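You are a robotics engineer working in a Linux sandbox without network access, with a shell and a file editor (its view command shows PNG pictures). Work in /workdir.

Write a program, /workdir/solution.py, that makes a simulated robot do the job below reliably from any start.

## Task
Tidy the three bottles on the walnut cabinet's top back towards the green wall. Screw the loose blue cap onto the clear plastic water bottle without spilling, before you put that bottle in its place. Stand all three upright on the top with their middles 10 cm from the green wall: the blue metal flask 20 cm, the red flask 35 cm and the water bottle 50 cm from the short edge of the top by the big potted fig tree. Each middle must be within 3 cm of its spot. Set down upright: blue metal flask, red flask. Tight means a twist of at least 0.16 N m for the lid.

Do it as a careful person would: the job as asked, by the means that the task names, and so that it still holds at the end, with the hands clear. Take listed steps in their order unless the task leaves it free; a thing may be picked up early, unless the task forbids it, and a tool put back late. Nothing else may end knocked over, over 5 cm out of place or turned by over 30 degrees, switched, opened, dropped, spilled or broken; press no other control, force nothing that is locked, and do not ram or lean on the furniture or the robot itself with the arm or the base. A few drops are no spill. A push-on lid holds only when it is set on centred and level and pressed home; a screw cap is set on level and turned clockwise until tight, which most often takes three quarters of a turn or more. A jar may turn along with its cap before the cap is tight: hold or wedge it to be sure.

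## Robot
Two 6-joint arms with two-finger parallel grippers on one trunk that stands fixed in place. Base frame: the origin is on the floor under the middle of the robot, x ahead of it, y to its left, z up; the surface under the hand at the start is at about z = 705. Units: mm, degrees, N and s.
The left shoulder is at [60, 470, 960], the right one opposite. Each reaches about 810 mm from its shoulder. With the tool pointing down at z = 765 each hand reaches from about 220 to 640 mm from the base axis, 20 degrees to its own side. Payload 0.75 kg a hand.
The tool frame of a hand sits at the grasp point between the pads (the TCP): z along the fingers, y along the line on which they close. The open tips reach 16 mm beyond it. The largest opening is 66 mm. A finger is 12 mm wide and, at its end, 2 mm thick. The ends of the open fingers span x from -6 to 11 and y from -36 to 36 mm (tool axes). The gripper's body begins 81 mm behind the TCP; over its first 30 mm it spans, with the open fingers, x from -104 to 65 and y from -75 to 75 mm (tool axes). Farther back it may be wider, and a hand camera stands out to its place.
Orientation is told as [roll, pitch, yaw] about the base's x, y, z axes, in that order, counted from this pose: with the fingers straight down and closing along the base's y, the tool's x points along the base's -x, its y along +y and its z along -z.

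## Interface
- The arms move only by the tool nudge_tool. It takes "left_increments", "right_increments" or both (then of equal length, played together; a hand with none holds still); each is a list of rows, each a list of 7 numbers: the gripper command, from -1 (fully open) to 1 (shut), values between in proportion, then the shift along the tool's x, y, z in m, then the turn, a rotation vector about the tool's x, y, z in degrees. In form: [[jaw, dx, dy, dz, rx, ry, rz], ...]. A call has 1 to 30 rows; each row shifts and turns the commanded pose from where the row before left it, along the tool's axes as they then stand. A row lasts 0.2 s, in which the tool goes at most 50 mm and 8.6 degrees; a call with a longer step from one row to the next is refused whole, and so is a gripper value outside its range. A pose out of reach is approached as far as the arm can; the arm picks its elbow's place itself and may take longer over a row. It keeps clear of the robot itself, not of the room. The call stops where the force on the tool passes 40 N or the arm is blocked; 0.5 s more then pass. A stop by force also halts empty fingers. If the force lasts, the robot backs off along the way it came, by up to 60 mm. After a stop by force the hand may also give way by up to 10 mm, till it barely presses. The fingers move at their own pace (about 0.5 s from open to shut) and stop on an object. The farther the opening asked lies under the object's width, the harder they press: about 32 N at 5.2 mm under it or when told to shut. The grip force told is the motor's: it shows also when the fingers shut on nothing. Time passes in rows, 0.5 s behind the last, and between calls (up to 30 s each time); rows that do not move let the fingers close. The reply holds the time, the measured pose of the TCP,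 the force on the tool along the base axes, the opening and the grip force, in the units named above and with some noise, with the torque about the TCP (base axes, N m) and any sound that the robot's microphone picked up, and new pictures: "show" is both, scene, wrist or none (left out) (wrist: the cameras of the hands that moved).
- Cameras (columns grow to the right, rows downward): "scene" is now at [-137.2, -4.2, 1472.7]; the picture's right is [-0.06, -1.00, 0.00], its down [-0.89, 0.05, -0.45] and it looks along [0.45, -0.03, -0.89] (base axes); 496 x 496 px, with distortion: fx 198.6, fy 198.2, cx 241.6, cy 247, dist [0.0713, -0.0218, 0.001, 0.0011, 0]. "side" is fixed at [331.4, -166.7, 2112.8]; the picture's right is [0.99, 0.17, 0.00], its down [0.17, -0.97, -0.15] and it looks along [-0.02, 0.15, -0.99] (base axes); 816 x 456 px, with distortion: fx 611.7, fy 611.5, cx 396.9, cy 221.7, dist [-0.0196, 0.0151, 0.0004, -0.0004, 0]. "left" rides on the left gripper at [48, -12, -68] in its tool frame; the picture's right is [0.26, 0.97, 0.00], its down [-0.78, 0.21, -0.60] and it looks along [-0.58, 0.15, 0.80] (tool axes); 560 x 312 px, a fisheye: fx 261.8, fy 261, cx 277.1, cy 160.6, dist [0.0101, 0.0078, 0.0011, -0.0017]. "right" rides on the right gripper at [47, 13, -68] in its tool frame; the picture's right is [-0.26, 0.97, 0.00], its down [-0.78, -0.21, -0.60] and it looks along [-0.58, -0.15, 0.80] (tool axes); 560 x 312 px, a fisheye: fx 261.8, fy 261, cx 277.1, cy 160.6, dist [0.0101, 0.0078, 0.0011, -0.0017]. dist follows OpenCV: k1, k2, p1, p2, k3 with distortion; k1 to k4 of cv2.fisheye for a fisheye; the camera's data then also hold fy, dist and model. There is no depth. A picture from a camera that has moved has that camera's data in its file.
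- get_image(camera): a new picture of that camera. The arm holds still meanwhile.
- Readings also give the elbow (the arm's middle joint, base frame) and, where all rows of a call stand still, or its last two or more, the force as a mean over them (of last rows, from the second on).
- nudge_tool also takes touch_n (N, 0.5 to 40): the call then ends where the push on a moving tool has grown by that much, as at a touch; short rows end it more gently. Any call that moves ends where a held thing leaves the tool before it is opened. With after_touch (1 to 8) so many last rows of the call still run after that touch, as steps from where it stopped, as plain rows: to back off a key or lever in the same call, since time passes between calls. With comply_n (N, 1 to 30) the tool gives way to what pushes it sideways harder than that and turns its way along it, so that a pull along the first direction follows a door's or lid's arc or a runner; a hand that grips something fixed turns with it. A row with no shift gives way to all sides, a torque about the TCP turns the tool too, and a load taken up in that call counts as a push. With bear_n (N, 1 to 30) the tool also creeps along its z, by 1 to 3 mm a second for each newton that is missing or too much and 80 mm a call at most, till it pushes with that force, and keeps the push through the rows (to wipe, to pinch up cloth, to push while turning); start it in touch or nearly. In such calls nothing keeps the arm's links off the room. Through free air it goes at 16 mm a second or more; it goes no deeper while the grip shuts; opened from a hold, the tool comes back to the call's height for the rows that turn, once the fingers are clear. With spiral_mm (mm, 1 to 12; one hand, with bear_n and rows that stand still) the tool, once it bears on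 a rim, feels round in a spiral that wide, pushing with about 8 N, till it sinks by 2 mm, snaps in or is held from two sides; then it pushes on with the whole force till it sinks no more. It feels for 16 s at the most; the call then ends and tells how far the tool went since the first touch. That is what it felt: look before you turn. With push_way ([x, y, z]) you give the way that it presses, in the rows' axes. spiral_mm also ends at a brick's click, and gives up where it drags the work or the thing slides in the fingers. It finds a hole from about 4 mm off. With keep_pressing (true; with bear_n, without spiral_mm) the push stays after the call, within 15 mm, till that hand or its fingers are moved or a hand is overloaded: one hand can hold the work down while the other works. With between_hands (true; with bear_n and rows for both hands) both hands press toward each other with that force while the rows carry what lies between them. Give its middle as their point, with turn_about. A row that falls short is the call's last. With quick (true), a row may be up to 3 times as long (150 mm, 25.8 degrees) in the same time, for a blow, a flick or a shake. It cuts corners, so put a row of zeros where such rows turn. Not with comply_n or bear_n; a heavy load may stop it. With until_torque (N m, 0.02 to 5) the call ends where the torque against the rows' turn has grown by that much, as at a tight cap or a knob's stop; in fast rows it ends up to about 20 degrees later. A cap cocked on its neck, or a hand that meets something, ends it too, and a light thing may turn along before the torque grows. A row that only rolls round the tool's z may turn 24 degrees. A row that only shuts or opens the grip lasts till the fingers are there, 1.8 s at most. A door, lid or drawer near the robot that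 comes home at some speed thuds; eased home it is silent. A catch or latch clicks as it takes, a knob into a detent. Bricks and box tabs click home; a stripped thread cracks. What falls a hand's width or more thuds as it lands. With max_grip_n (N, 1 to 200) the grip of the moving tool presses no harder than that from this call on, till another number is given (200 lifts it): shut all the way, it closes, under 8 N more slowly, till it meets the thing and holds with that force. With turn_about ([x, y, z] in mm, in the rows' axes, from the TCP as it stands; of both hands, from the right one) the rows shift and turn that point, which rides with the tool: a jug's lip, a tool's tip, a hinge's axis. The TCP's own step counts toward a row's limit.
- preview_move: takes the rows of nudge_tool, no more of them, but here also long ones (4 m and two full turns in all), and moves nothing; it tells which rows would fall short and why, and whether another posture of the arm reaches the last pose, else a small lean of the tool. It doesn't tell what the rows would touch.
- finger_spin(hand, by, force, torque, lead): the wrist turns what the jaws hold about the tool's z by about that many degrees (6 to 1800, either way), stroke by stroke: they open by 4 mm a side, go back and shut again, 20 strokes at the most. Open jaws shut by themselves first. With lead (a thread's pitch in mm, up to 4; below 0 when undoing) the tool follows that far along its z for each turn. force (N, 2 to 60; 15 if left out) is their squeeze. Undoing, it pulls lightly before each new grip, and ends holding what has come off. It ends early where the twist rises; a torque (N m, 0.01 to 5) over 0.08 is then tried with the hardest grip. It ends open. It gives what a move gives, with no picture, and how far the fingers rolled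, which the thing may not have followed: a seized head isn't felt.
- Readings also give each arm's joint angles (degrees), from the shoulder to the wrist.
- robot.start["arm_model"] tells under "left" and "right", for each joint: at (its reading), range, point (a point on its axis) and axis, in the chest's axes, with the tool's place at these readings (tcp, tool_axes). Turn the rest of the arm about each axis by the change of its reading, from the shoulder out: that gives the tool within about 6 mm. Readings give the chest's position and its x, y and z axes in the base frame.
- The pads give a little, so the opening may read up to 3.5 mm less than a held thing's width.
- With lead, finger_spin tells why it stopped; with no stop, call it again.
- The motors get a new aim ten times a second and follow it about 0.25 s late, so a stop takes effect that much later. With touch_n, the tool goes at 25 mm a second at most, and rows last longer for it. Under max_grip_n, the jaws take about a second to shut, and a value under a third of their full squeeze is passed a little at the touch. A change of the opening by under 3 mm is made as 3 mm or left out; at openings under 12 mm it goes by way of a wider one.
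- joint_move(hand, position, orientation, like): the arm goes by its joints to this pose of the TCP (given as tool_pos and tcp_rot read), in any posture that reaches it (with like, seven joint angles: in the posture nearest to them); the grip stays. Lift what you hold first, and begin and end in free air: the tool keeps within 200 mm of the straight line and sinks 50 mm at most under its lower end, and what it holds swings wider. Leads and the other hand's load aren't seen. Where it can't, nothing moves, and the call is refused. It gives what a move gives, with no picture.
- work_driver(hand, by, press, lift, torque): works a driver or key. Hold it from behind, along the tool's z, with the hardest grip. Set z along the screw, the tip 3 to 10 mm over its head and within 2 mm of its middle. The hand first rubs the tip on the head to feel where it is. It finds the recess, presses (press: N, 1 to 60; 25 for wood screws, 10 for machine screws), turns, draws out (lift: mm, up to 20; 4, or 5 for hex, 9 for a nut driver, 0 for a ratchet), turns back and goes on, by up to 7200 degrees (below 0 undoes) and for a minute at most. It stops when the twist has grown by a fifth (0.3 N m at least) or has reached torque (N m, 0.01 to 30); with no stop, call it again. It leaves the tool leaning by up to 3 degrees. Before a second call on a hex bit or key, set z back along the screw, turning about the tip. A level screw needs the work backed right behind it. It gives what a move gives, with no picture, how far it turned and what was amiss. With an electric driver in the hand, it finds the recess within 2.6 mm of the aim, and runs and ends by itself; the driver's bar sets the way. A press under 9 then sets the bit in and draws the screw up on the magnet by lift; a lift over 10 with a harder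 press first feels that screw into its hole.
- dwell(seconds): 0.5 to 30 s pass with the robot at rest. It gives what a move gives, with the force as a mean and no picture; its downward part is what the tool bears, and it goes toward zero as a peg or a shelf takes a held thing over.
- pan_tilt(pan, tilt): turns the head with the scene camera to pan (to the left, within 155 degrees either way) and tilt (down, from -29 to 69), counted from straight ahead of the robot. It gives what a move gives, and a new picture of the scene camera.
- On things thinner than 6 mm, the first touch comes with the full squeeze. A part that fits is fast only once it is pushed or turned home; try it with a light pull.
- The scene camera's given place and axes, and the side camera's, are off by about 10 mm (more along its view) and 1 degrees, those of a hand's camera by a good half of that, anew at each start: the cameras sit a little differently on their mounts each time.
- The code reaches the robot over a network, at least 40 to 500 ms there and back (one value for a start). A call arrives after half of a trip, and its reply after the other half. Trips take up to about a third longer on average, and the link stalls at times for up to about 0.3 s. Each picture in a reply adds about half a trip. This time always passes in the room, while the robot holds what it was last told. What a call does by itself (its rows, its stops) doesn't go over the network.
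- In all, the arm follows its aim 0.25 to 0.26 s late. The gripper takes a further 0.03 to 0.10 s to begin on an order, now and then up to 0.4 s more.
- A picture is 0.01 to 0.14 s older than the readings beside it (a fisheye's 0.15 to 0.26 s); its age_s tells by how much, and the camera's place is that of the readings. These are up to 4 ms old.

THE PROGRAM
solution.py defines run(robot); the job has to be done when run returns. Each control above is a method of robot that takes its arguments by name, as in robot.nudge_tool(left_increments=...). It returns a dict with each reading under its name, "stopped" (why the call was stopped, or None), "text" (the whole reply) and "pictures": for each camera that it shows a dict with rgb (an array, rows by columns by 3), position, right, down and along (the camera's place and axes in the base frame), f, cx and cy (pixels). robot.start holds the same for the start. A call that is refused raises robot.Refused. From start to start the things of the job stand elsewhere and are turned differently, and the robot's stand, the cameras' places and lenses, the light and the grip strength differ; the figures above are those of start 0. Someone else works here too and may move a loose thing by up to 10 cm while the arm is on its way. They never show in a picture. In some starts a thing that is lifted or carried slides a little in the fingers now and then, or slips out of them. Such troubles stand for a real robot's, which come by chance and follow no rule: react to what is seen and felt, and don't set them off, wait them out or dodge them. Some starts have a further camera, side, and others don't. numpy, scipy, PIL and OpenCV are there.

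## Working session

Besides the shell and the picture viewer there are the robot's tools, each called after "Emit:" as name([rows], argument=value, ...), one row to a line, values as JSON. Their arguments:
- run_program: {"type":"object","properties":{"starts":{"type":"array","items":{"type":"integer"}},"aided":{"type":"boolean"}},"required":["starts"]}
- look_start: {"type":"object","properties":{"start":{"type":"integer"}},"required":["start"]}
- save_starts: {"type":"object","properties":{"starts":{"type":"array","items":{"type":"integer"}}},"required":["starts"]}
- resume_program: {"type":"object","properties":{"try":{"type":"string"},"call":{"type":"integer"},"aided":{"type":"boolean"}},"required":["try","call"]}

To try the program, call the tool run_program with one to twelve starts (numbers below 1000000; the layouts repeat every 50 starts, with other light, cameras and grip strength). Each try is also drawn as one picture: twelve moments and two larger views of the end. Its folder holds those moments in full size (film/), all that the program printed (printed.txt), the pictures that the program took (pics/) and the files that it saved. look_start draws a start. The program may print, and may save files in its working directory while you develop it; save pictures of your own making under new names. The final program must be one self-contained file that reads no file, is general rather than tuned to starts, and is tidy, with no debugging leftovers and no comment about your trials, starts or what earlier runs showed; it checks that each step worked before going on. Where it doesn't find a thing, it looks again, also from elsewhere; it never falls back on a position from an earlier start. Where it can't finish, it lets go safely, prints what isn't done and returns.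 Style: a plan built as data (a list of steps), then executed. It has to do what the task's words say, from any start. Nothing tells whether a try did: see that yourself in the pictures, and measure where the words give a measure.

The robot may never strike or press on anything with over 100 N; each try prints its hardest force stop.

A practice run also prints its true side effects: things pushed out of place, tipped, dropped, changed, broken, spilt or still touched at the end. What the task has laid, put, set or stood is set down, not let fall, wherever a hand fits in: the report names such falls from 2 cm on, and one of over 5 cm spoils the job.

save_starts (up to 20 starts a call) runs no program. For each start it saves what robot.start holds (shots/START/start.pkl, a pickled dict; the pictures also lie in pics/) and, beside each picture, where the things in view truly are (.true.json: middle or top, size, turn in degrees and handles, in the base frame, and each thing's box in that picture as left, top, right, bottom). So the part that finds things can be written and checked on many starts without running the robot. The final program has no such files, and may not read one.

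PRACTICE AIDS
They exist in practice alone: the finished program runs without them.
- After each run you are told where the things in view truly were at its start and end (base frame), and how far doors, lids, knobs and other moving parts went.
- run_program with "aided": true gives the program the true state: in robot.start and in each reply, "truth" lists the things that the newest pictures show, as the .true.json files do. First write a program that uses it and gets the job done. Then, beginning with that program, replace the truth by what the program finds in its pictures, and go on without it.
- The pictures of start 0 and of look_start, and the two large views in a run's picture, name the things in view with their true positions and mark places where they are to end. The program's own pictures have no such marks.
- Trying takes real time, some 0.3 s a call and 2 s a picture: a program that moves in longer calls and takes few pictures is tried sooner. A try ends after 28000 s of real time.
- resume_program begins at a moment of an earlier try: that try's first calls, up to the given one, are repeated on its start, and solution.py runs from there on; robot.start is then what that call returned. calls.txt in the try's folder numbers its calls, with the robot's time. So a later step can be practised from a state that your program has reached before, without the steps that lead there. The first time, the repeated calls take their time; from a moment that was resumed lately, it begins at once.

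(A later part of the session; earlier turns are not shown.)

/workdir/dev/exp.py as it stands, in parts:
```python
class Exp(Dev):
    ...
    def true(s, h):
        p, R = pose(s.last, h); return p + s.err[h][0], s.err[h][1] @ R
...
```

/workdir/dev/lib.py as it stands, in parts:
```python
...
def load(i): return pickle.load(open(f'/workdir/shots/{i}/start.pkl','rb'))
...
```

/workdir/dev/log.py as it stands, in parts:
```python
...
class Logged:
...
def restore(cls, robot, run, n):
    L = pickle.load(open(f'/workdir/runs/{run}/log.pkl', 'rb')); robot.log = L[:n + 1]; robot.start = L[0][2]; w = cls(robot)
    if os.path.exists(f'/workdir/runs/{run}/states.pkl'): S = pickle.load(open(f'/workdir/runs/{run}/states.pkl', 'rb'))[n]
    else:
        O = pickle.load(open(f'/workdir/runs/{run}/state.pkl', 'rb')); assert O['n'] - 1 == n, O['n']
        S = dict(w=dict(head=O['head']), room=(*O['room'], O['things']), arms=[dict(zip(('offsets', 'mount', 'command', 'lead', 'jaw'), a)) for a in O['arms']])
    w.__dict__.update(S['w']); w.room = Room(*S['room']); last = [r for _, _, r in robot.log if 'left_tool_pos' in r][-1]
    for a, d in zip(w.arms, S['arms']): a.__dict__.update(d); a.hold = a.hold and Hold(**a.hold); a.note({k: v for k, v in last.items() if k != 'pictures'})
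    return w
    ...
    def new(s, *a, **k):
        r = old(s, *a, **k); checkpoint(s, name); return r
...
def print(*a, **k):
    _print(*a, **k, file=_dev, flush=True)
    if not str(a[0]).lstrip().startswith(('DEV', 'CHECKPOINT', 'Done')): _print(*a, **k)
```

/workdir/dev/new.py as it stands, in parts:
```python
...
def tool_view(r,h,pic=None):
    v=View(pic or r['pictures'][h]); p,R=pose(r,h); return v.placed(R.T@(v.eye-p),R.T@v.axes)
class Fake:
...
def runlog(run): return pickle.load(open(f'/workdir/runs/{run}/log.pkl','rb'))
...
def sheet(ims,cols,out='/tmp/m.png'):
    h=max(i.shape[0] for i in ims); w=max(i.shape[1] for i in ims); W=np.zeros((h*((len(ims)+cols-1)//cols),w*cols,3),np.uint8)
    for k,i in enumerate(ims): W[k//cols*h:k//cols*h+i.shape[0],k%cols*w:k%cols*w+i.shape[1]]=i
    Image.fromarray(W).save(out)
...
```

```bash
cd /workdir && grep -n "DEV far" -A75 runs/035_start35/dev.txt | cut -c1-200 | head -130; grep -n -B8 -A6 "out of reach" runs/035_start38/dev.txt | cut -c1-220
```

```text
42:DEV measure cap [0.93] 34 34; DEV measure neck ring [0.82] 74 80; DEV far #111 [-1.8 -1.3 21. ] [ 334.6 -131.4  704.1]
43-DEV measure cap [0.76] 30 31; DEV measure neck ring [0.49] 38 40; DEV hover #118 [ 334.2 -131.6  704.1] offset [0. 0. 0.] drift [0. 0. 0.] at [ -0.2   0.3 215.9]
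44-DEV   peck [ -0.4  -0.6 208.5] [ 0.2  0.5 -1.9]
45-DEV   peck [  1.   -0.6 206.8] [2.6 3.2 5.7]
46-
47-CHECKPOINT 120 seat_cap t 256.7
48-DEV twist q6 -136.3 lag 0.51 Mz -0.01 Fz 10.5 [ 335.8 -131.1  910.8]
49-DEV twist q6 -121.1 lag 0.39 Mz 0.05 Fz 7.1 [ 337.1 -131.   910.6]
50-DEV twist q6 -106.1 lag 0.43 Mz -0.03 Fz 10.8 [ 337.8 -130.8  910.7]
51-DEV twist q6 -90.9 lag 0.21 Mz 0.08 Fz 2.9 [ 338.  -131.   910.9]
52-DEV twist q6 -76.1 lag 0.41 Mz 0.05 Fz 6.6 [ 338.1 -131.8  910.7]
53-DEV twist q6 -60.7 lag 0.09 Mz 0.01 Fz 8.9 [ 338.8 -131.7  910.6]
54-DEV twist q6 -45.9 lag 0.44 Mz 0.07 Fz 9.2 [ 338.2 -132.   910.6]
55-DEV twist q6 -30.7 lag 0.43 Mz 0.11 Fz 5.8 [ 337.9 -131.8  910.8]
56-DEV twist q6 -15.3 lag 0.28 Mz 0.01 Fz 8.9 [ 336.2 -131.5  910.7]
57-DEV twist q6 -0.1 lag 0.29 Mz -0.06 Fz 6.5 [ 335.3 -131.3  910.5]
58-DEV twist q6 14.9 lag 0.38 Mz 0.00 Fz 8.8 [ 335.3 -131.4  910.3]
59-DEV twist q6 30.1 lag 0.21 Mz 0.06 Fz 1.3 [ 335.1 -132.2  910.5]
60-DEV twist q6 44.9 lag 0.47 Mz 0.03 Fz 2.5 [ 334.7 -133.   910.4]
61-DEV twist q6 59.8 lag 0.57 Mz 0.09 Fz 0.8 [ 334.5 -133.5  910.6]
62-DEV twist q6 74.8 lag 0.53 Mz 0.07 Fz 1.8 [ 334.6 -133.5  910.6]
63-DEV twist q6 90.1 lag 0.21 Mz 0.02 Fz 1.3 [ 334.9 -133.9  910.6]
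64-DEV twist q6 104.9 lag 0.31 Mz 0.06 Fz 2.6 [ 334.9 -133.5  910.6]
65-DEV twist q6 119.3 lag 0.78 Mz 0.09 Fz 1.9 [ 335.  -133.7  910.5]
66-DEV twist q6 124.6 lag 0.51 Mz 0.04 Fz 6.2 [ 335.4 -134.   910.5]
67-DEV twist q6 139.6 lag 0.33 Mz 0.06 Fz 5.0 [ 335.2 -133.8  910.8]
68-DEV twist q6 154.2 lag 0.60 Mz 0.03 Fz 4.7 [ 334.9 -133.1  910.8]
69-DEV twist q6 169.0 lag 0.63 Mz 0.07 Fz 4.0 [ 335.3 -132.6  910.8]
70-DEV twist q6 -149.6 lag 0.04 Mz -0.05 Fz -3.8 [ 333.4 -133.8  903.1]
71-DEV twist q6 -135.5 lag 1.08 Mz 0.00 Fz 3.4 [ 333.2 -130.4  903.5]
72-Trouble: the cap is not in the right hand.
73-DEV trouble at #148 5 ['attempt', 'cap_bottle', 'new', 'screw_cap', 'check_hold']
74-Trouble: the right arm was stopped: stopped in row 9 (right hand): the held thing left the tool; the commanded pose is now the measured one.
75-DEV trouble at #150 6 ['attempt', 'free_hands', 'put_cap_back', 'travel', 'follow', 'send']
76-Trouble: the left arm was stopped: out of reach.
77-DEV trouble at #156 6 ['attempt', 'free_hands', 'rest', 'travel', 'follow', 'send']
78-DEV survey {'blue flask': ([417.0, 171.0], 1.53), 'red flask': ([371.0, 64.0], 1.3), 'water bottle': ([336.0, -138.0], 2.8), 'cap': ([406.0, 28.0], 0.18)}
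79-DEV survey {'blue flask': ([417.0, 171.0], 1.53), 'red flask': ([371.0, 64.0], 1.3), 'water bottle': ([336.0, -137.0], 3.46), 'cap': ([406.0, 28.0], 0.18)}
80-DEV survey {'blue flask': ([417.0, 173.0], 2.32), 'red flask': ([371.0, 64.0], 1.52), 'water bottle': ([336.0, -137.0], 3.46), 'cap': ([406.0, 28.0], 0.18)}
81-DEV survey {'blue flask': ([416.0, 174.0], 2.44), 'red flask': ([372.0, 62.0], 1.81), 'water bottle': ([336.0, -137.0], 4.08), 'cap': ([414.0, 31.0], 0.83)}
82-
83-CHECKPOINT 169 survey t 370.9
84-DEV plan water bottle right pitch 90 headings 51 45 gap 95 via [ 340.5 -156.4] to [ 350.3 -180.3]
85-DEV plan water bottle right pitch 90 headings 51 47 gap 95 via [ 340.5 -146.4] to [ 350.4 -160.3]
86-DEV plan water bottle right pitch 90 headings 51 43 gap 95 via [ 341.5 -170.2] to [ 350.1 -200.3]
87-DEV plan water bottle right pitch 90 headings 51 43 gap 95 via [ 350.5 -156.5] to [ 370.3 -180.4]
88-DEV plan water bottle right pitch 90 headings 51 41 gap 95 via [ 350.4 -166.5] to [ 370.1 -200.4]
89-DEV plan water bottle right pitch 90 headings 51 45 gap 95 via [ 350.5 -146.5] to [ 370.4 -160.4]
90-DEV plan water bottle right pitch 90 headings 51 43 gap 95 via [ 360.5 -146.6] to [ 390.4 -160.6]
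91-DEV plan water bottle right pitch 90 headings 51 41 gap 95 via [ 363.8 -159.2] to [ 390.3 -180.6]
92-DEV plan water bottle right pitch 90 headings 51 42 gap 95 via [ 380.6 -136.7] to [ 430.5 -140.8]
93-DEV plan red flask left pitch 58 headings 3 -36 gap 35 via [338.1 159.3] to [353.1 259.7]
94-DEV plan blue flask left pitch 58 headings 24 -33 gap 13 via [484.7 159.9] to [552.4 148.4]
95-DEV plan red flask left pitch 44 headings -76 -28 gap 25 via [445.9 118.5] to [551.4  -1.6]
96-DEV plan water bottle right pitch 90 headings 51 47 gap 130 via [ 360.7 -126.6] to [ 390.6 -120.6]
97-DEV plan red flask left pitch 58 headings 3 -36 gap 35 via [338.1 159.3] to [353.1 259.7]
98-DEV plan blue flask left pitch 58 headings 24 -33 gap 13 via [484.7 159.9] to [552.4 148.4]
99-DEV plan red flask left pitch 44 headings -76 -28 gap 25 via [445.9 118.5] to [551.4  -1.6]
100-DEV plan water bottle right pitch 90 headings 51 48 gap 130 via [ 360.7 -116.6] to [ 390.8 -100.6]
101-DEV plan red flask left pitch 58 headings 3 -36 gap 35 via [338.1 159.3] to [353.1 259.7]
102-DEV glance blue flask 0.25 0.31 60; DEV glance red flask 0.77 0.76 6; DEV glance water bottle 1.39 1.31 6; DEV glance cap 0.2 0.19 6; DEV measure red flask [0.75] 103 103; DEV sight #176 red flask
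103-DEV measure red flask [0.22] 46 46; DEV sight #185 red flask [369.7  61.2 706.1]
104-DEV   down [390.6  62.7 945.8] [ 0.  -1.1  1.4] [ 3.  -4.  -1.4]
105-DEV   down [390.5  62.7 936.5] [ 0.4 -0.4  1.9] [ 2.4 -3.7 -1.5]
106-DEV   down [390.4  62.7 927.2] [0.3 0.2 0.2] [ 3.5 -8.9  0.4]
107-DEV   down [390.3  62.7 917.8] [0.3 0.4 0.7] [ 0.8  0.7 -2.1]
108-DEV   down [390.3  62.7 908.5] [ 0.1 -0.2 -0.5] [ 0.   0.8 -2.4]
109-DEV   down [390.2  62.6 899.2] [-0.1  0.  -0.7] [-0.5  2.1 -2.3]
110-DEV   down [384.6  62.3 890.5] [ 0.6 -0.   0.3] [ 3.5 -7.2 -0.3]
111-DEV   down [379.2  62.  882.7] [-0.4  0.6 -1.1] [ 4.7 -9.7 -0.7]
112-DEV grip 61.9 [-0.3  0.6 -1. ]
113-DEV mark #194 1.0; DEV lifted [2.5 0.5 2.8] 61.9
114-DEV mark #199 1.0; DEV leg [ 2.9 -0.3  2.4] 62.3 [  5.3 -11.5  -3.2]
115-DEV mark #201 1.0; DEV leg [ 0.5 -1.   2.1] 62.3 [-0.6  0.6 -5.1]
116-DEV mark #203 0.9; DEV leg [ 0.3 -0.6  2.5] 62.3 [ 0.3 -1.3 -4.1]
117-DEV mark #205 1.0; DEV leg [ 0.6 -1.4  2.3] 62.3 [ 3.  -5.2 -3.2]
--
360:DEV measure cap [0.53] 43 47; DEV measure neck ring [0.95] 78 80; DEV far #632 [-4.3 -1.5 19.1] [ 449.7 -158.   703. ]
361-DEV measure cap [0.64] 46 50; DEV measure neck ring [0.81] 58 61; DEV hover #641 [ 449.3 -158.1  703. ] offset [0. 0. 0.] drift [0. 0. 0.] at [  2.    0.7 217.8]
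362-DEV   peck [  2.6   2.4 212.3] [18.2 15.6  9.6]
363-DEV   peck [  2.8   2.5 212.2] [0.7 0.8 7.3]
364-DEV measure cap [0.8] 39 51; DEV measure neck ring [0.41] 0 1; DEV   landed #644 [6.6 1.5 0. ] [-8.2 -2.8 23.3] None
365-DEV measure cap [0.84] 38 53; DEV measure neck ring [0.77] 50 53; DEV hover #655 [ 449.4 -158.2  704.5] offset [0. 0. 0.] drift [2.  0.8 0. ] at [ -2.4  -1.2 217.1]
366-DEV   peck [ -0.5  -0.5 210.6] [7.8 7.1 4.1]
367-DEV   peck [  0.7   0.8 210.6] [6.2 5.3 7. ]
368-DEV measure cap [0.75] 43 50; DEV measure neck ring [0.37] 0 1; DEV   landed #658 [1.7 0.9 0. ] [-11.   -4.1  26.3] None
369-DEV measure cap [0.8] 41 46; DEV measure neck ring [0.65] 55 56; DEV hover #671 [ 449.8 -158.3  704.7] offset [0. 0. 0.] drift [2.  1.2 0. ] at [ -1.6  -1.9 217.1]
370-DEV   peck [ -1.1   0.2 210.1] [3.7 2.5 0.9]
371-DEV   peck [  0.2   0.6 210.1] [14.5 13.  10.2]
372-DEV measure cap [0.79] 44 50; DEV measure neck ring [0.38] 0 1; DEV   landed #674 [0.8 0.6 0. ] [-11.8  -4.5  27.1] None
373-DEV measure cap [0.8] 40 45; DEV measure neck ring [0.56] 52 52; DEV hover #685 [ 449.4 -158.2  703.8] offset [-0.5 -0.5  0. ] drift [2.  1.5 0. ] at [ -2.4  -2.9 215.6]
374-DEV   peck [ -2.4  -1.9 210.2] [11.1 10.5  5.9]
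375-DEV   peck [ -1.9  -1.6 210. ] [12.7 10.5  9.5]
376-DEV measure cap [0.74] 46 49; DEV measure neck ring [0.54] 45 46; DEV   landed #688 [ 0.6 -1.5  0. ] [-10.2  -4.9  26.1] [ 449.8 -158.1  703.8]
377-DEV measure cap [0.77] 39 51; DEV measure neck ring [0.75] 63 63; DEV hover #701 [ 450.  -158.2  705. ] offset [-0.8 -0.2  0. ] drift [2. 1. 0.] at [ -3.4  -1.7 215.9]
378-DEV   peck [ -2.1  -1.1 209.1] [14.4 10.9  4.2]
379-DEV   peck [ -1.8  -0.4 208.5] [16.5 13.5 10.3]
380-DEV measure cap [0.74] 44 48; DEV measure neck ring [0.45] 36 39; DEV   landed #704 [ 0.1 -0.4  0. ] [-11.4  -4.9  27.1] [ 450.2 -158.   705. ]
381-DEV measure cap [0.8] 42 46; DEV measure neck ring [0.62] 57 57; DEV hover #713 [ 449.4 -158.1  703.7] offset [-1.   0.8  0. ] drift [2.  0.9 0. ] at [ -1.7   0.1 213.8]
382-DEV   peck [ -2.3  -0.4 210.1] [-1.4 -0.7 -2.9]
383-DEV   peck [ -1.3   0.7 209.4] [9.9 8.  7.1]
384-DEV measure cap [0.7] 46 52; DEV measure neck ring [0.38] 0 1; DEV   landed #716 [ 1.5 -0.2  0. ] [-10.9  -4.2  26.1] None
385-DEV measure cap [0.76] 41 47; DEV measure neck ring [0.81] 59 63; DEV hover #724 [ 449.9 -158.3  704.8] offset [-1.   0.8  0. ] drift [2.  0.5 0. ] at [ -3.1   0.3 216.3]
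386-DEV   peck [ -3.5  -0.5 208.9] [-9.7 -6.1 -6. ]
387-DEV   peck [ -2.1   0.4 208.6] [ 0.1 -0.8  1.3]
388-DEV measure cap [0.8] 45 51; DEV measure neck ring [0.43] 36 36; DEV   landed #727 [ 1.  -0.4  0. ] [-10.3  -4.3  25.6] [ 450.2 -158.2  704.8]
389-DEV measure cap [0.76] 42 49; DEV measure neck ring [0.84] 62 66; DEV hover #736 [ 450.4 -158.2  705.5] offset [-1.   0.8  0. ] drift [ 2.  -0.1  0. ] at [ -3.1   0.5 215.9]
390-DEV   peck [ -3.3   0.2 208.6] [5.  4.4 0.9]
391-DEV   peck [ -1.1   1.2 207.9] [7.2 5.3 5. ]
392-DEV measure cap [0.74] 45 51; DEV measure neck ring [0.37] 0 1; DEV   landed #739 [0.3 0.7 0. ] [-12.2  -4.6  27.5] None
393-DEV measure cap [0.79] 38 47; DEV measure neck ring [0.59] 52 54; DEV hover #750 [ 449.8 -158.2  704.1] offset [-1.5  0.2  0. ] drift [ 2.  -0.1  0. ] at [ -3.1   0.1 215.7]
394-DEV   peck [ -4.    1.4 210.2] [10.5  9.6  4.9]
395-DEV   peck [ -2.2   1.5 209.7] [12.  10.5  8. ]
396-DEV measure cap [0.77] 52 59; DEV measure neck ring [0.44] 36 38; DEV   landed #753 [2.5 1.  0. ] [-7.9 -3.1 22.9] [ 450.4 -158.   704.1]
397-DEV measure cap [0.73] 39 51; DEV measure neck ring [0.95] 61 68; DEV hover #763 [ 450.3 -158.6  705.5] offset [-1.5  0.2  0. ] drift [2.  0.2 0. ] at [ -2.4  -0.6 215.7]
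398-DEV   peck [ -2.9   0.7 209.6] [4.3 4.  0.7]
399-DEV   peck [ -2.    1.2 208.5] [6.9 6.6 4.9]
400-DEV measure cap [0.78] 46 54; DEV measure neck ring [0.37] 0 1; DEV   landed #766 [1.4 0.8 0. ] [-10.2  -3.7  25.3] None
401-DEV measure cap [0.76] 32 46; DEV measure neck ring [0.72] 58 58; DEV hover #775 [ 450.3 -158.1  705.7] offset [-1.5  0.2  0. ] drift [2.  0.5 0. ] at [ -3.6  -1.  216.5]
402-DEV   peck [ -2.2  -0.6 208.9] [-7.4 -5.7 -3.6]
403-DEV   peck [ -1.6   0.3 208.7] [5.7 4.1 4.6]
404-DEV measure cap [0.74] 42 46; DEV measure neck ring [0.39] 38 41; DEV   landed #778 [-0.2 -0.6  0. ] [-11.2  -2.5  26.5] [ 451.  -158.   705.7]
405-DEV measure cap [0.8] 38 49; DEV measure neck ring [0.72] 50 52; DEV hover #787 [ 450.1 -158.3  704.6] offset [-1.5  0.5  0. ] drift [2.  0.1 0. ] at [ -3.4  -0.6 215.1]
406-DEV   peck [ -2.8   0.6 210.1] [-1.6 -1.  -0.4]
407-DEV   peck [ -1.1   1.2 209.8] [5.2 5.6 4.1]
408-DEV measure cap [0.75] 44 52; DEV measure neck ring [0.32] 0 1; DEV   landed #790 [1.8 1.  0. ] [-9.6 -4.2 24.9] None
409-DEV measure cap [0.81] 37 47; DEV measure neck ring [0.85] 59 67; DEV hover #799 [ 450.5 -158.6  706. ] offset [-1.5  0.5  0. ] drift [2.  0.3 0. ] at [ -2.3   0.5 213.7]
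410-DEV   peck [ -3.1  -1.1 210.5] [-1.6 -0.4 -2. ]
411-DEV   peck [ -2.3   1.  207.8] [15.5 12.5  8.1]
412-
44-DEV   set 0.9 [-0.9 -0.3  1.2] [ 0.3  1.1 -2.3]
45-DEV   set -1.2 [-0.6  0.4 -0.8] [ 1.5  1.6 -2.1]
46-DEV   set -3.4 [-0.3  1.1 -1. ] [-8.1 -1.5  3.9]
47-DEV   set -5.5 [ 0.1  1.1 -1. ] [-5.5 -6.1 12.8]
48-DEV survey {'blue flask': ([288.0, 225.0], 1.46), 'red flask': ([323.0, 77.0], 1.32), 'water bottle': ([425.0, -123.0], 3.1), 'cap': ([321.0, -264.0], 1.6)}
49-
50-CHECKPOINT 123 survey t 244.5
51-DEV station [ 423.8 -125.9] -31 [] -0.74
52:Trouble: the left arm was stopped: out of reach.
53-DEV trouble at #125 7 ['attempt', 'cap_bottle', 'new', 'take_hold', 'travel', 'follow', 'send']
54-DEV survey {'blue flask': ([288.0, 224.0], 1.47), 'red flask': ([323.0, 77.0], 1.36), 'water bottle': ([427.0, -123.0], 3.1), 'cap': ([321.0, -264.0], 1.6)}
55-
56-CHECKPOINT 129 survey t 256.9
57-DEV station [ 423.8 -125.9] -31 [] -0.74
58-DEV glance blue flask 0.15 0.16 18; DEV glance red flask 0.19 0.25 28; DEV glance water bottle 0.66 0.66 6; DEV glance cap 0.57 0.54 4; DEV side 1886 29.2 206; DEV side foot #137 [ 425.4 -120.4  702.8] [ 423.8 -125.9]
```

```bash
cd /workdir && python3 - <<'E'
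exec(open('/workdir/dev/new.py').read())
np.set_printoptions(precision=1,suppress=True,linewidth=250)
def extra(r): return [l for l in r['text'].split('\n') if not l.startswith(('left_', 'right_', 'chest', 'head', 't:')) and 'joints allow' not in l]
for run,ns in (('035_start38',range(123,138)),('035_start35',range(152,160))):
    L=runlog(run)
    for n in ns:
        name,k,r=L[n]
        print(n,name,{a:(len(b) if isinstance(b,list) else b) for a,b in k.items()},r.get('left_joint angles'),r.get('stopped'),extra(r) if 'reach' in r.get('text','') else '')
E
grep -n -B12 -A6 "was not found" runs/035_start38/dev.txt | cut -c1-250
```

```text
123 nudge_tool {'right_increments': 1, 'show': 'wrist'} [2.0, -37.5, 0.0, 117.2, 13.1, 94.5, -57.7] None 
124 nudge_tool {'left_increments': 4} [2.0, -37.5, 0.0, 117.2, 13.1, 94.5, -57.7] None 
125 nudge_tool {'left_increments': 28} [69.2, -14.9, 0.0, 115.4, -5.8, 1.5, 5.8] None ["left hand out of reach, approached as far as the arm can: row 15 (row 15: the arm can't take that pose from this posture; short by 12.0 mm and 4.0 degrees)"]
126 nudge_tool {'left_increments': 16} [2.1, -38.2, 0.0, 117.4, 13.8, 94.4, -57.7] None 
127 get_image {'camera': 'scene'} None None 
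128 nudge_tool {'left_increments': 1, 'show': 'wrist'} [2.1, -38.2, 0.0, 117.4, 13.8, 94.4, -57.7] None 
129 nudge_tool {'right_increments': 1, 'show': 'wrist'} [2.1, -38.2, 0.0, 117.4, 13.8, 94.4, -57.7] None 
130 nudge_tool {'left_increments': 4} [2.1, -38.1, 0.0, 117.4, 13.8, 94.5, -57.7] None 
131 nudge_tool {'left_increments': 28} [66.9, 44.4, 0.0, 66.9, 74.6, -40.5, -63.6] None 
132 get_image {'camera': 'scene'} None None 
133 nudge_tool {'left_increments': 1, 'show': 'wrist'} [66.9, 44.4, 0.0, 66.8, 74.7, -40.5, -63.7] None 
134 nudge_tool {'left_increments': 8} [67.1, 52.0, 0.0, 67.9, 65.8, -44.2, -51.5] None 
135 nudge_tool {'left_increments': 4} [67.1, 52.0, 0.0, 68.3, 65.3, -44.5, -51.1] None 
136 nudge_tool {'left_increments': 1, 'show': 'wrist'} [67.1, 52.0, 0.0, 68.3, 65.2, -44.6, -51.1] None 
137 nudge_tool {'left_increments': 5} [66.9, 53.6, 0.0, 68.5, 64.2, -45.3, -49.5] None 
152 nudge_tool {'right_increments': 13} [65.3, 50.4, 0.0, 89.8, 2.1, -46.8, 0.7] None 
153 nudge_tool {'left_increments': 4} [65.3, 50.4, 0.0, 89.8, 2.1, -46.8, 0.6] None 
154 nudge_tool {'left_increments': 7} [65.5, 47.1, 0.0, 90.8, 2.5, -44.5, -0.2] None 
155 nudge_tool {'left_increments': 10} [65.5, 31.7, 0.0, 90.8, 2.3, -29.2, -0.4] None 
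156 nudge_tool {'left_increments': 26} [66.9, -15.5, 0.0, 114.9, 9.2, -1.3, -9.5] None ["left hand out of reach, approached as far as the arm can: row 11 (row 11: the arm can't take that pose from this posture; short by 15.0 mm and 5.0 degrees)"]
157 nudge_tool {'left_increments': 20} [2.1, -38.7, 0.0, 117.3, 8.9, 95.1, -53.9] None 
158 get_image {'camera': 'scene'} None None 
159 nudge_tool {'left_increments': 1, 'show': 'wrist'} [2.1, -38.7, 0.0, 117.3, 8.9, 95.1, -53.9] None 
131-DEV mark #249 0.8; DEV leg [ 0.6 -0.2 -0.3] 61.9 [ 1.1 -0.3 -3.6]
132-DEV mark #251 0.7; DEV leg [ 0.5  0.7 -0.4] 61.9 [-5.9  2.3 -3.8]
133-DEV mark #253 0.7; DEV leg [-0.1 -1.7  0.4] 61.9 [ 3.9 -1.7 -1.8]
134-DEV mark #255 0.6; DEV leg [-1.1  0.  -1. ] 61.9 [-2.7  0.2 -3.4]
135-DEV mark #258 0.7; DEV   set -2.0 [ 2.2 -0.6  0.4] [-4.9  3.4 -4.1]
136-DEV   set -7.0 [ 2.6 -1.4  0.5] [-0.3 -1.4 -0.8]
137-DEV survey {'blue flask': ([252.0, 382.0], 0.29), 'red flask': ([322.0, 76.0], 0.63), 'water bottle': ([426.0, -124.0], 2.26)}
138-DEV survey {'blue flask': ([252.0, 382.0], 0.29), 'red flask': ([322.0, 76.0], 0.63), 'water bottle': ([425.0, -125.0], 3.02)}
139-DEV survey {'blue flask': ([293.0, 187.0], 0.31), 'red flask': ([322.0, 76.0], 0.88), 'water bottle': ([425.0, -125.0], 3.02)}
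140-DEV survey {'blue flask': ([293.0, 187.0], 0.31), 'red flask': ([322.0, 76.0], 0.88), 'water bottle': ([425.0, -125.0], 4.43)}
141-DEV survey {'blue flask': ([293.0, 187.0], 0.31), 'red flask': ([322.0, 76.0], 1.27), 'water bottle': ([425.0, -126.0], 5.82)}
142-DEV survey {'blue flask': ([293.0, 187.0], 0.31), 'red flask': ([322.0, 76.0], 1.27), 'water bottle': ([425.0, -125.0], 7.07)}
143:Trouble: the blue flask was not found.
144-DEV trouble at #283 4 ['attempt', 'stand', 'new', 'survey']
145-DEV survey {'blue flask': ([299.0, 196.0], 1.41), 'red flask': ([323.0, 75.0], 1.29), 'water bottle': ([424.0, -124.0], 3.06)}
146-
147-CHECKPOINT 286 survey t 528.9
148-DEV plan blue flask left pitch 58 headings -49 -31 gap 41 via [401.1 199.1] to [503.2 202.4]
149-DEV glance blue flask 1.0 0.97 4; DEV glance red flask 0.92 0.91 0; DEV glance water bottle 1.1 1.07 4; DEV measure blue flask [0.71] 99 99; DEV sight #293 blue flask [301.3 200.6 706.8]
```

```bash
cd /workdir && sed -n 105,137p runs/035_start38/dev.txt | cut -c1-220; python3 - <<'E'
exec(open('/workdir/dev/new.py').read())
L=runlog('035_start38')
ims=[]
for n in range(255,288):
    name,k,r=L[n]
    print(n,name,{a:(len(b) if isinstance(b,list) else b) for a,b in k.items()},r.get('t'),r.get('left_tool_pos'),r.get('left_opening'),list(r.get('pictures',{})), [l for l in r['text'].split('\n') if 'sound' in l or 'heard' in l])
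    if n>=258 and r.get('pictures'):
        for c,p in r['pictures'].items():
            im=cv2.resize(np.asarray(p['rgb']),(496,496) if c=='scene' else (560,312)); im=im[100:412] if c=='scene' else im; im=np.ascontiguousarray(im); cv2.putText(im,f'{n} {c}',(5,20),0,.6,(255,255,0),2); ims.append(im)
sheet(ims,3)
E
```

```text
DEV screwed 275.0 0.5517425144925783 35

CHECKPOINT 202 screw_cap t 374.9
Done: screw the cap onto the water bottle.
DEV survey {'blue flask': ([288.0, 225.0], 1.49), 'red flask': ([323.0, 77.0], 1.36), 'water bottle': ([424.0, -124.0], 3.07)}

CHECKPOINT 213 survey t 400.0
DEV plan blue flask left pitch 58 headings -47 -31 gap 41 via [400.1 212.7] to [503.2 202.4]
DEV glance blue flask 1.1 1.02 4; DEV glance red flask 1.01 1.01 0; DEV glance water bottle 1.08 1.07 4; DEV measure blue flask [0.66] 104 104; DEV sight #220 blue flask [290.4 229.3 706.9]
DEV measure blue flask [0.3] 48 48; DEV sight #226 blue flask [290.4 229.2 706.8]
DEV   down [303.9 213.7 947.9] [-1.1 -0.4 -1.8] [ 6.5 -4.5 -7.2]
DEV   down [303.9 213.9 938.3] [-2.   0.7  0.9] [-0.6 -1.7 -5.6]
DEV   down [303.9 214.  928.8] [ 1.5 -1.7 -1.5] [ 3.  -5.  -6.2]
DEV   down [303.9 214.2 919.2] [ 0.3  0.  -0.8] [ 2.1 -1.1 -8.3]
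DEV   down [304.  214.4 909.7] [1.3 1.2 0.2] [-1.9  2.4 -8. ]
DEV   down [304.  214.6 900.1] [0.3 0.8 1.9] [ 4.3 -5.2 -6.4]
DEV   down [301.7 217.8 895.9] [-1.4  1.9 -0.4] [-1.4  1.9 -8.4]
DEV   down [299.1 220.2 889.7] [ 0.4 -2.1  0.9] [ 3.8 -5.1 -4.2]
DEV   down [296.5 222.6 883.6] [-1.9  0.4 -1.2] [-0.7  1.  -8.6]
DEV grip 61.9 [-2.4 -0.1 -0.9]
DEV mark #236 0.7; DEV lifted [ 1.6 -1.6  1.2] 61.9
DEV mark #239 0.8; DEV leg [ 2.  -0.6  1.1] 61.9 [ 2.3 -1.4 -3.3]
DEV mark #241 0.8; DEV leg [ 1.2 -0.3  2.9] 61.9 [-0.8  0.  -2.2]
DEV mark #243 0.8; DEV leg [-0.4 -0.4 -0.8] 61.9 [ 2.4 -0.8 -4.8]
DEV mark #245 0.8; DEV leg [-1.   2.5  0.2] 61.9 [-5.1  2.9 -4.1]
DEV mark #247 0.6; DEV leg [-1.6 -0.1 -0.7] 61.9 [-3.8  1.9 -3.5]
DEV mark #249 0.8; DEV leg [ 0.6 -0.2 -0.3] 61.9 [ 1.1 -0.3 -3.6]
DEV mark #251 0.7; DEV leg [ 0.5  0.7 -0.4] 61.9 [-5.9  2.3 -3.8]
DEV mark #253 0.7; DEV leg [-0.1 -1.7  0.4] 61.9 [ 3.9 -1.7 -1.8]
DEV mark #255 0.6; DEV leg [-1.1  0.  -1. ] 61.9 [-2.7  0.2 -3.4]
DEV mark #258 0.7; DEV   set -2.0 [ 2.2 -0.6  0.4] [-4.9  3.4 -4.1]
DEV   set -7.0 [ 2.6 -1.4  0.5] [-0.3 -1.4 -0.8]
DEV survey {'blue flask': ([252.0, 382.0], 0.29), 'red flask': ([322.0, 76.0], 0.63), 'water bottle': ([426.0, -124.0], 2.26)}
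255 nudge_tool {'left_increments': 1, 'show': 'wrist'} 460.5 [492.6, 203.9, 897.0] 61.9 ['left'] []
256 nudge_tool {'left_increments': 5} 462.4 [508.4, 203.5, 895.7] 61.9 [] []
257 nudge_tool {'left_increments': 4} 464.0 [511.4, 202.3, 897.7] 61.9 [] []
258 nudge_tool {'left_increments': 1, 'show': 'wrist'} 464.8 [511.1, 202.4, 897.5] 61.9 ['left'] []
259 nudge_tool {'left_increments': 8} 467.1 [513.8, 202.7, 881.6] 61.9 [] []
260 nudge_tool {'left_increments': 5} 468.7 [514.3, 202.0, 881.7] 61.9 [] []
261 nudge_tool {'left_increments': 4} 470.1 [514.6, 202.5, 881.6] 61.9 [] []
262 nudge_tool {'left_increments': 4} 471.5 [513.3, 202.8, 881.1] 66.0 [] []
263 nudge_tool {'left_increments': 7} 473.5 [509.9, 203.7, 901.6] 66.0 [] []
264 nudge_tool {'left_increments': 6} 475.4 [512.9, 200.7, 956.2] 66.0 [] []
265 nudge_tool {'left_increments': 14} 478.8 [232.9, 420.4, 1093.6] 66.0 [] []
266 get_image {'camera': 'scene'} None None None ['scene'] []
267 nudge_tool {'left_increments': 1, 'show': 'wrist'} 479.8 [233.0, 420.4, 1093.6] 66.0 ['left'] []
268 nudge_tool {'right_increments': 1, 'show': 'wrist'} 480.6 [233.1, 420.4, 1093.7] 66.0 ['right'] []
269 nudge_tool {'right_increments': 11} 484.3 [233.3, 420.4, 1093.8] 66.0 [] []
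270 nudge_tool {'right_increments': 1, 'show': 'wrist'} 485.1 [233.3, 420.4, 1093.9] 66.0 ['right'] []
271 nudge_tool {'right_increments': 11} 488.0 [233.5, 420.4, 1093.9] 66.0 [] []
272 nudge_tool {'left_increments': 12} 491.9 [296.9, 196.3, 1022.0] 66.0 [] []
273 nudge_tool {'left_increments': 1, 'show': 'wrist'} 492.7 [296.8, 196.4, 1022.1] 66.0 ['left'] []
274 nudge_tool {'left_increments': 12} 495.9 [230.6, 419.4, 1093.8] 66.0 [] []
275 nudge_tool {'right_increments': 15} 500.6 [230.9, 420.0, 1094.0] 66.0 [] []
276 nudge_tool {'right_increments': 1, 'show': 'wrist'} 501.5 [231.0, 420.0, 1094.1] 66.0 ['right'] []
277 nudge_tool {'right_increments': 15} 505.2 [231.2, 420.0, 1094.2] 66.0 [] []
278 nudge_tool {'left_increments': 16} 510.4 [329.8, 30.0, 1023.7] 66.0 [] []
279 nudge_tool {'left_increments': 1, 'show': 'wrist'} 511.2 [329.7, 29.8, 1023.9] 66.0 ['left'] []
280 nudge_tool {'left_increments': 16} 515.1 [233.9, 420.0, 1096.3] 66.0 [] []
281 nudge_tool {'right_increments': 16} 520.5 [233.8, 420.0, 1096.3] 66.0 [] []
282 nudge_tool {'right_increments': 1, 'show': 'wrist'} 521.4 [233.8, 420.0, 1096.3] 66.0 ['right'] []
283 nudge_tool {'right_increments': 16} 525.2 [233.7, 420.0, 1096.3] 66.0 [] []
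284 get_image {'camera': 'scene'} None None None ['scene'] []
285 nudge_tool {'left_increments': 1, 'show': 'wrist'} 528.0 [233.7, 420.0, 1096.3] 66.0 ['left'] []
286 nudge_tool {'right_increments': 1, 'show': 'wrist'} 528.9 [233.7, 420.0, 1096.3] 66.0 ['right'] []
287 nudge_tool {'left_increments': 4} 531.1 [233.7, 420.0, 1096.2] 66.0 [] []
```

View /tmp/m.png

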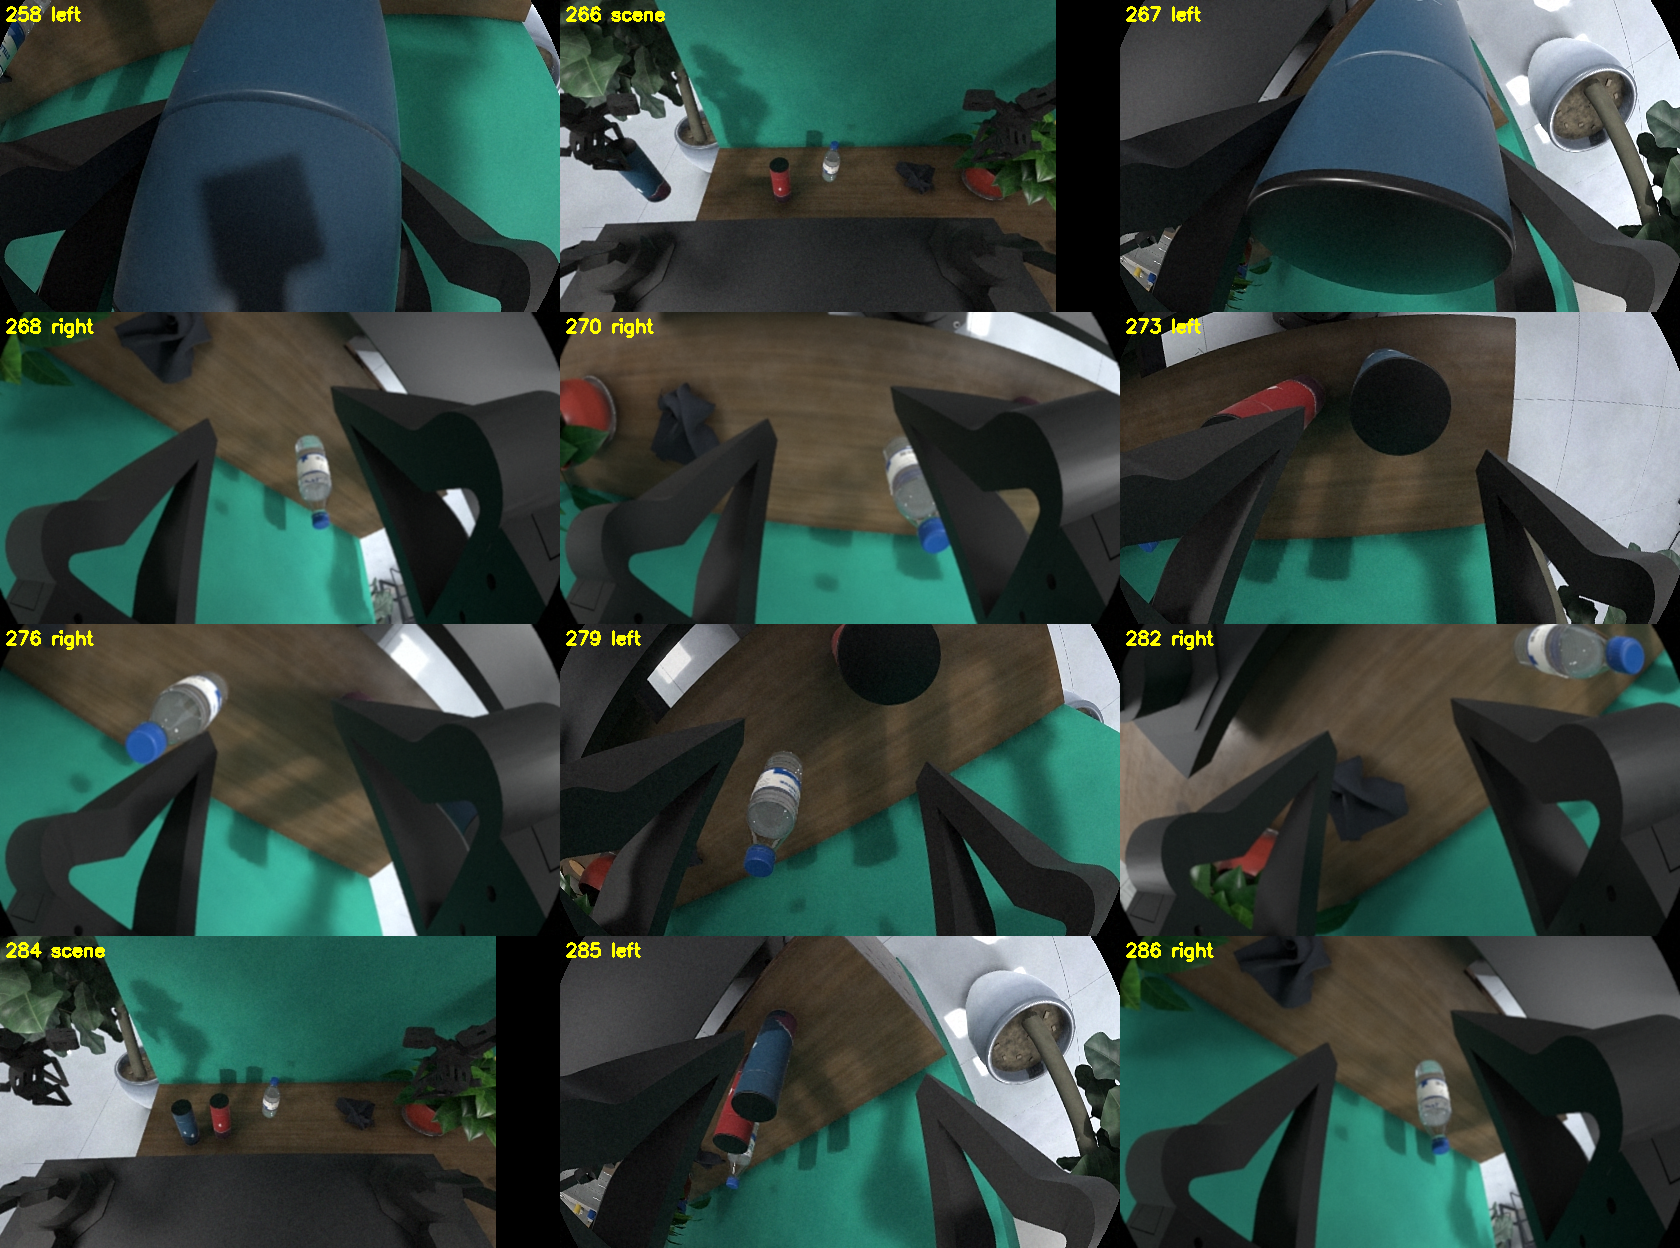

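```bash
cd /workdir && ls runs/035_start38 runs/035_start38/film | head -40; grep -n "FINGER_OUTLINE" -A6 src/4*.py src/55*.py | head -40; python3 - <<'E'
import json,glob
f=sorted(glob.glob('/workdir/shots/0/pics/*scene*.true.json'))
print(f)
for t in json.load(open(f[0])): print(t)
E
```

```text
runs/035_start38:
calls.txt
dev.txt
film
film.png
log.pkl
pics
printed.txt
solution.py
states.pkl

runs/035_start38/film:
00_0s.png
01_41s.png
02_90s.png
03_156s.png
04_235s.png
05_305s.png
06_427s.png
07_534s.png
08_606s.png
09_680s.png
10_732s.png
11_747s.png
src/45_lines.py:7:FINGER_OUTLINE = np.array([[8.8, 1.3, 15], [7.5, 0, 16.5], [-1.5, 0, 16], [-31, 8, -70], [-20, 45, -100],
src/45_lines.py-8-                           [34, 45, -70], [30, 30, -45], [17.8, 19.3, -28]])
src/45_lines.py-9-
src/45_lines.py-10-
src/45_lines.py-11-def room_borders(view):
src/45_lines.py-12-    """Directions to the wall's foot, the top's short edge and the wall's upright end."""
src/45_lines.py-13-    pairs = (view.wood, view.wall), (view.wood, view.floor), (view.wall, ~view.wall)
['/workdir/shots/0/pics/000_scene.true.json']
time_s
things
```

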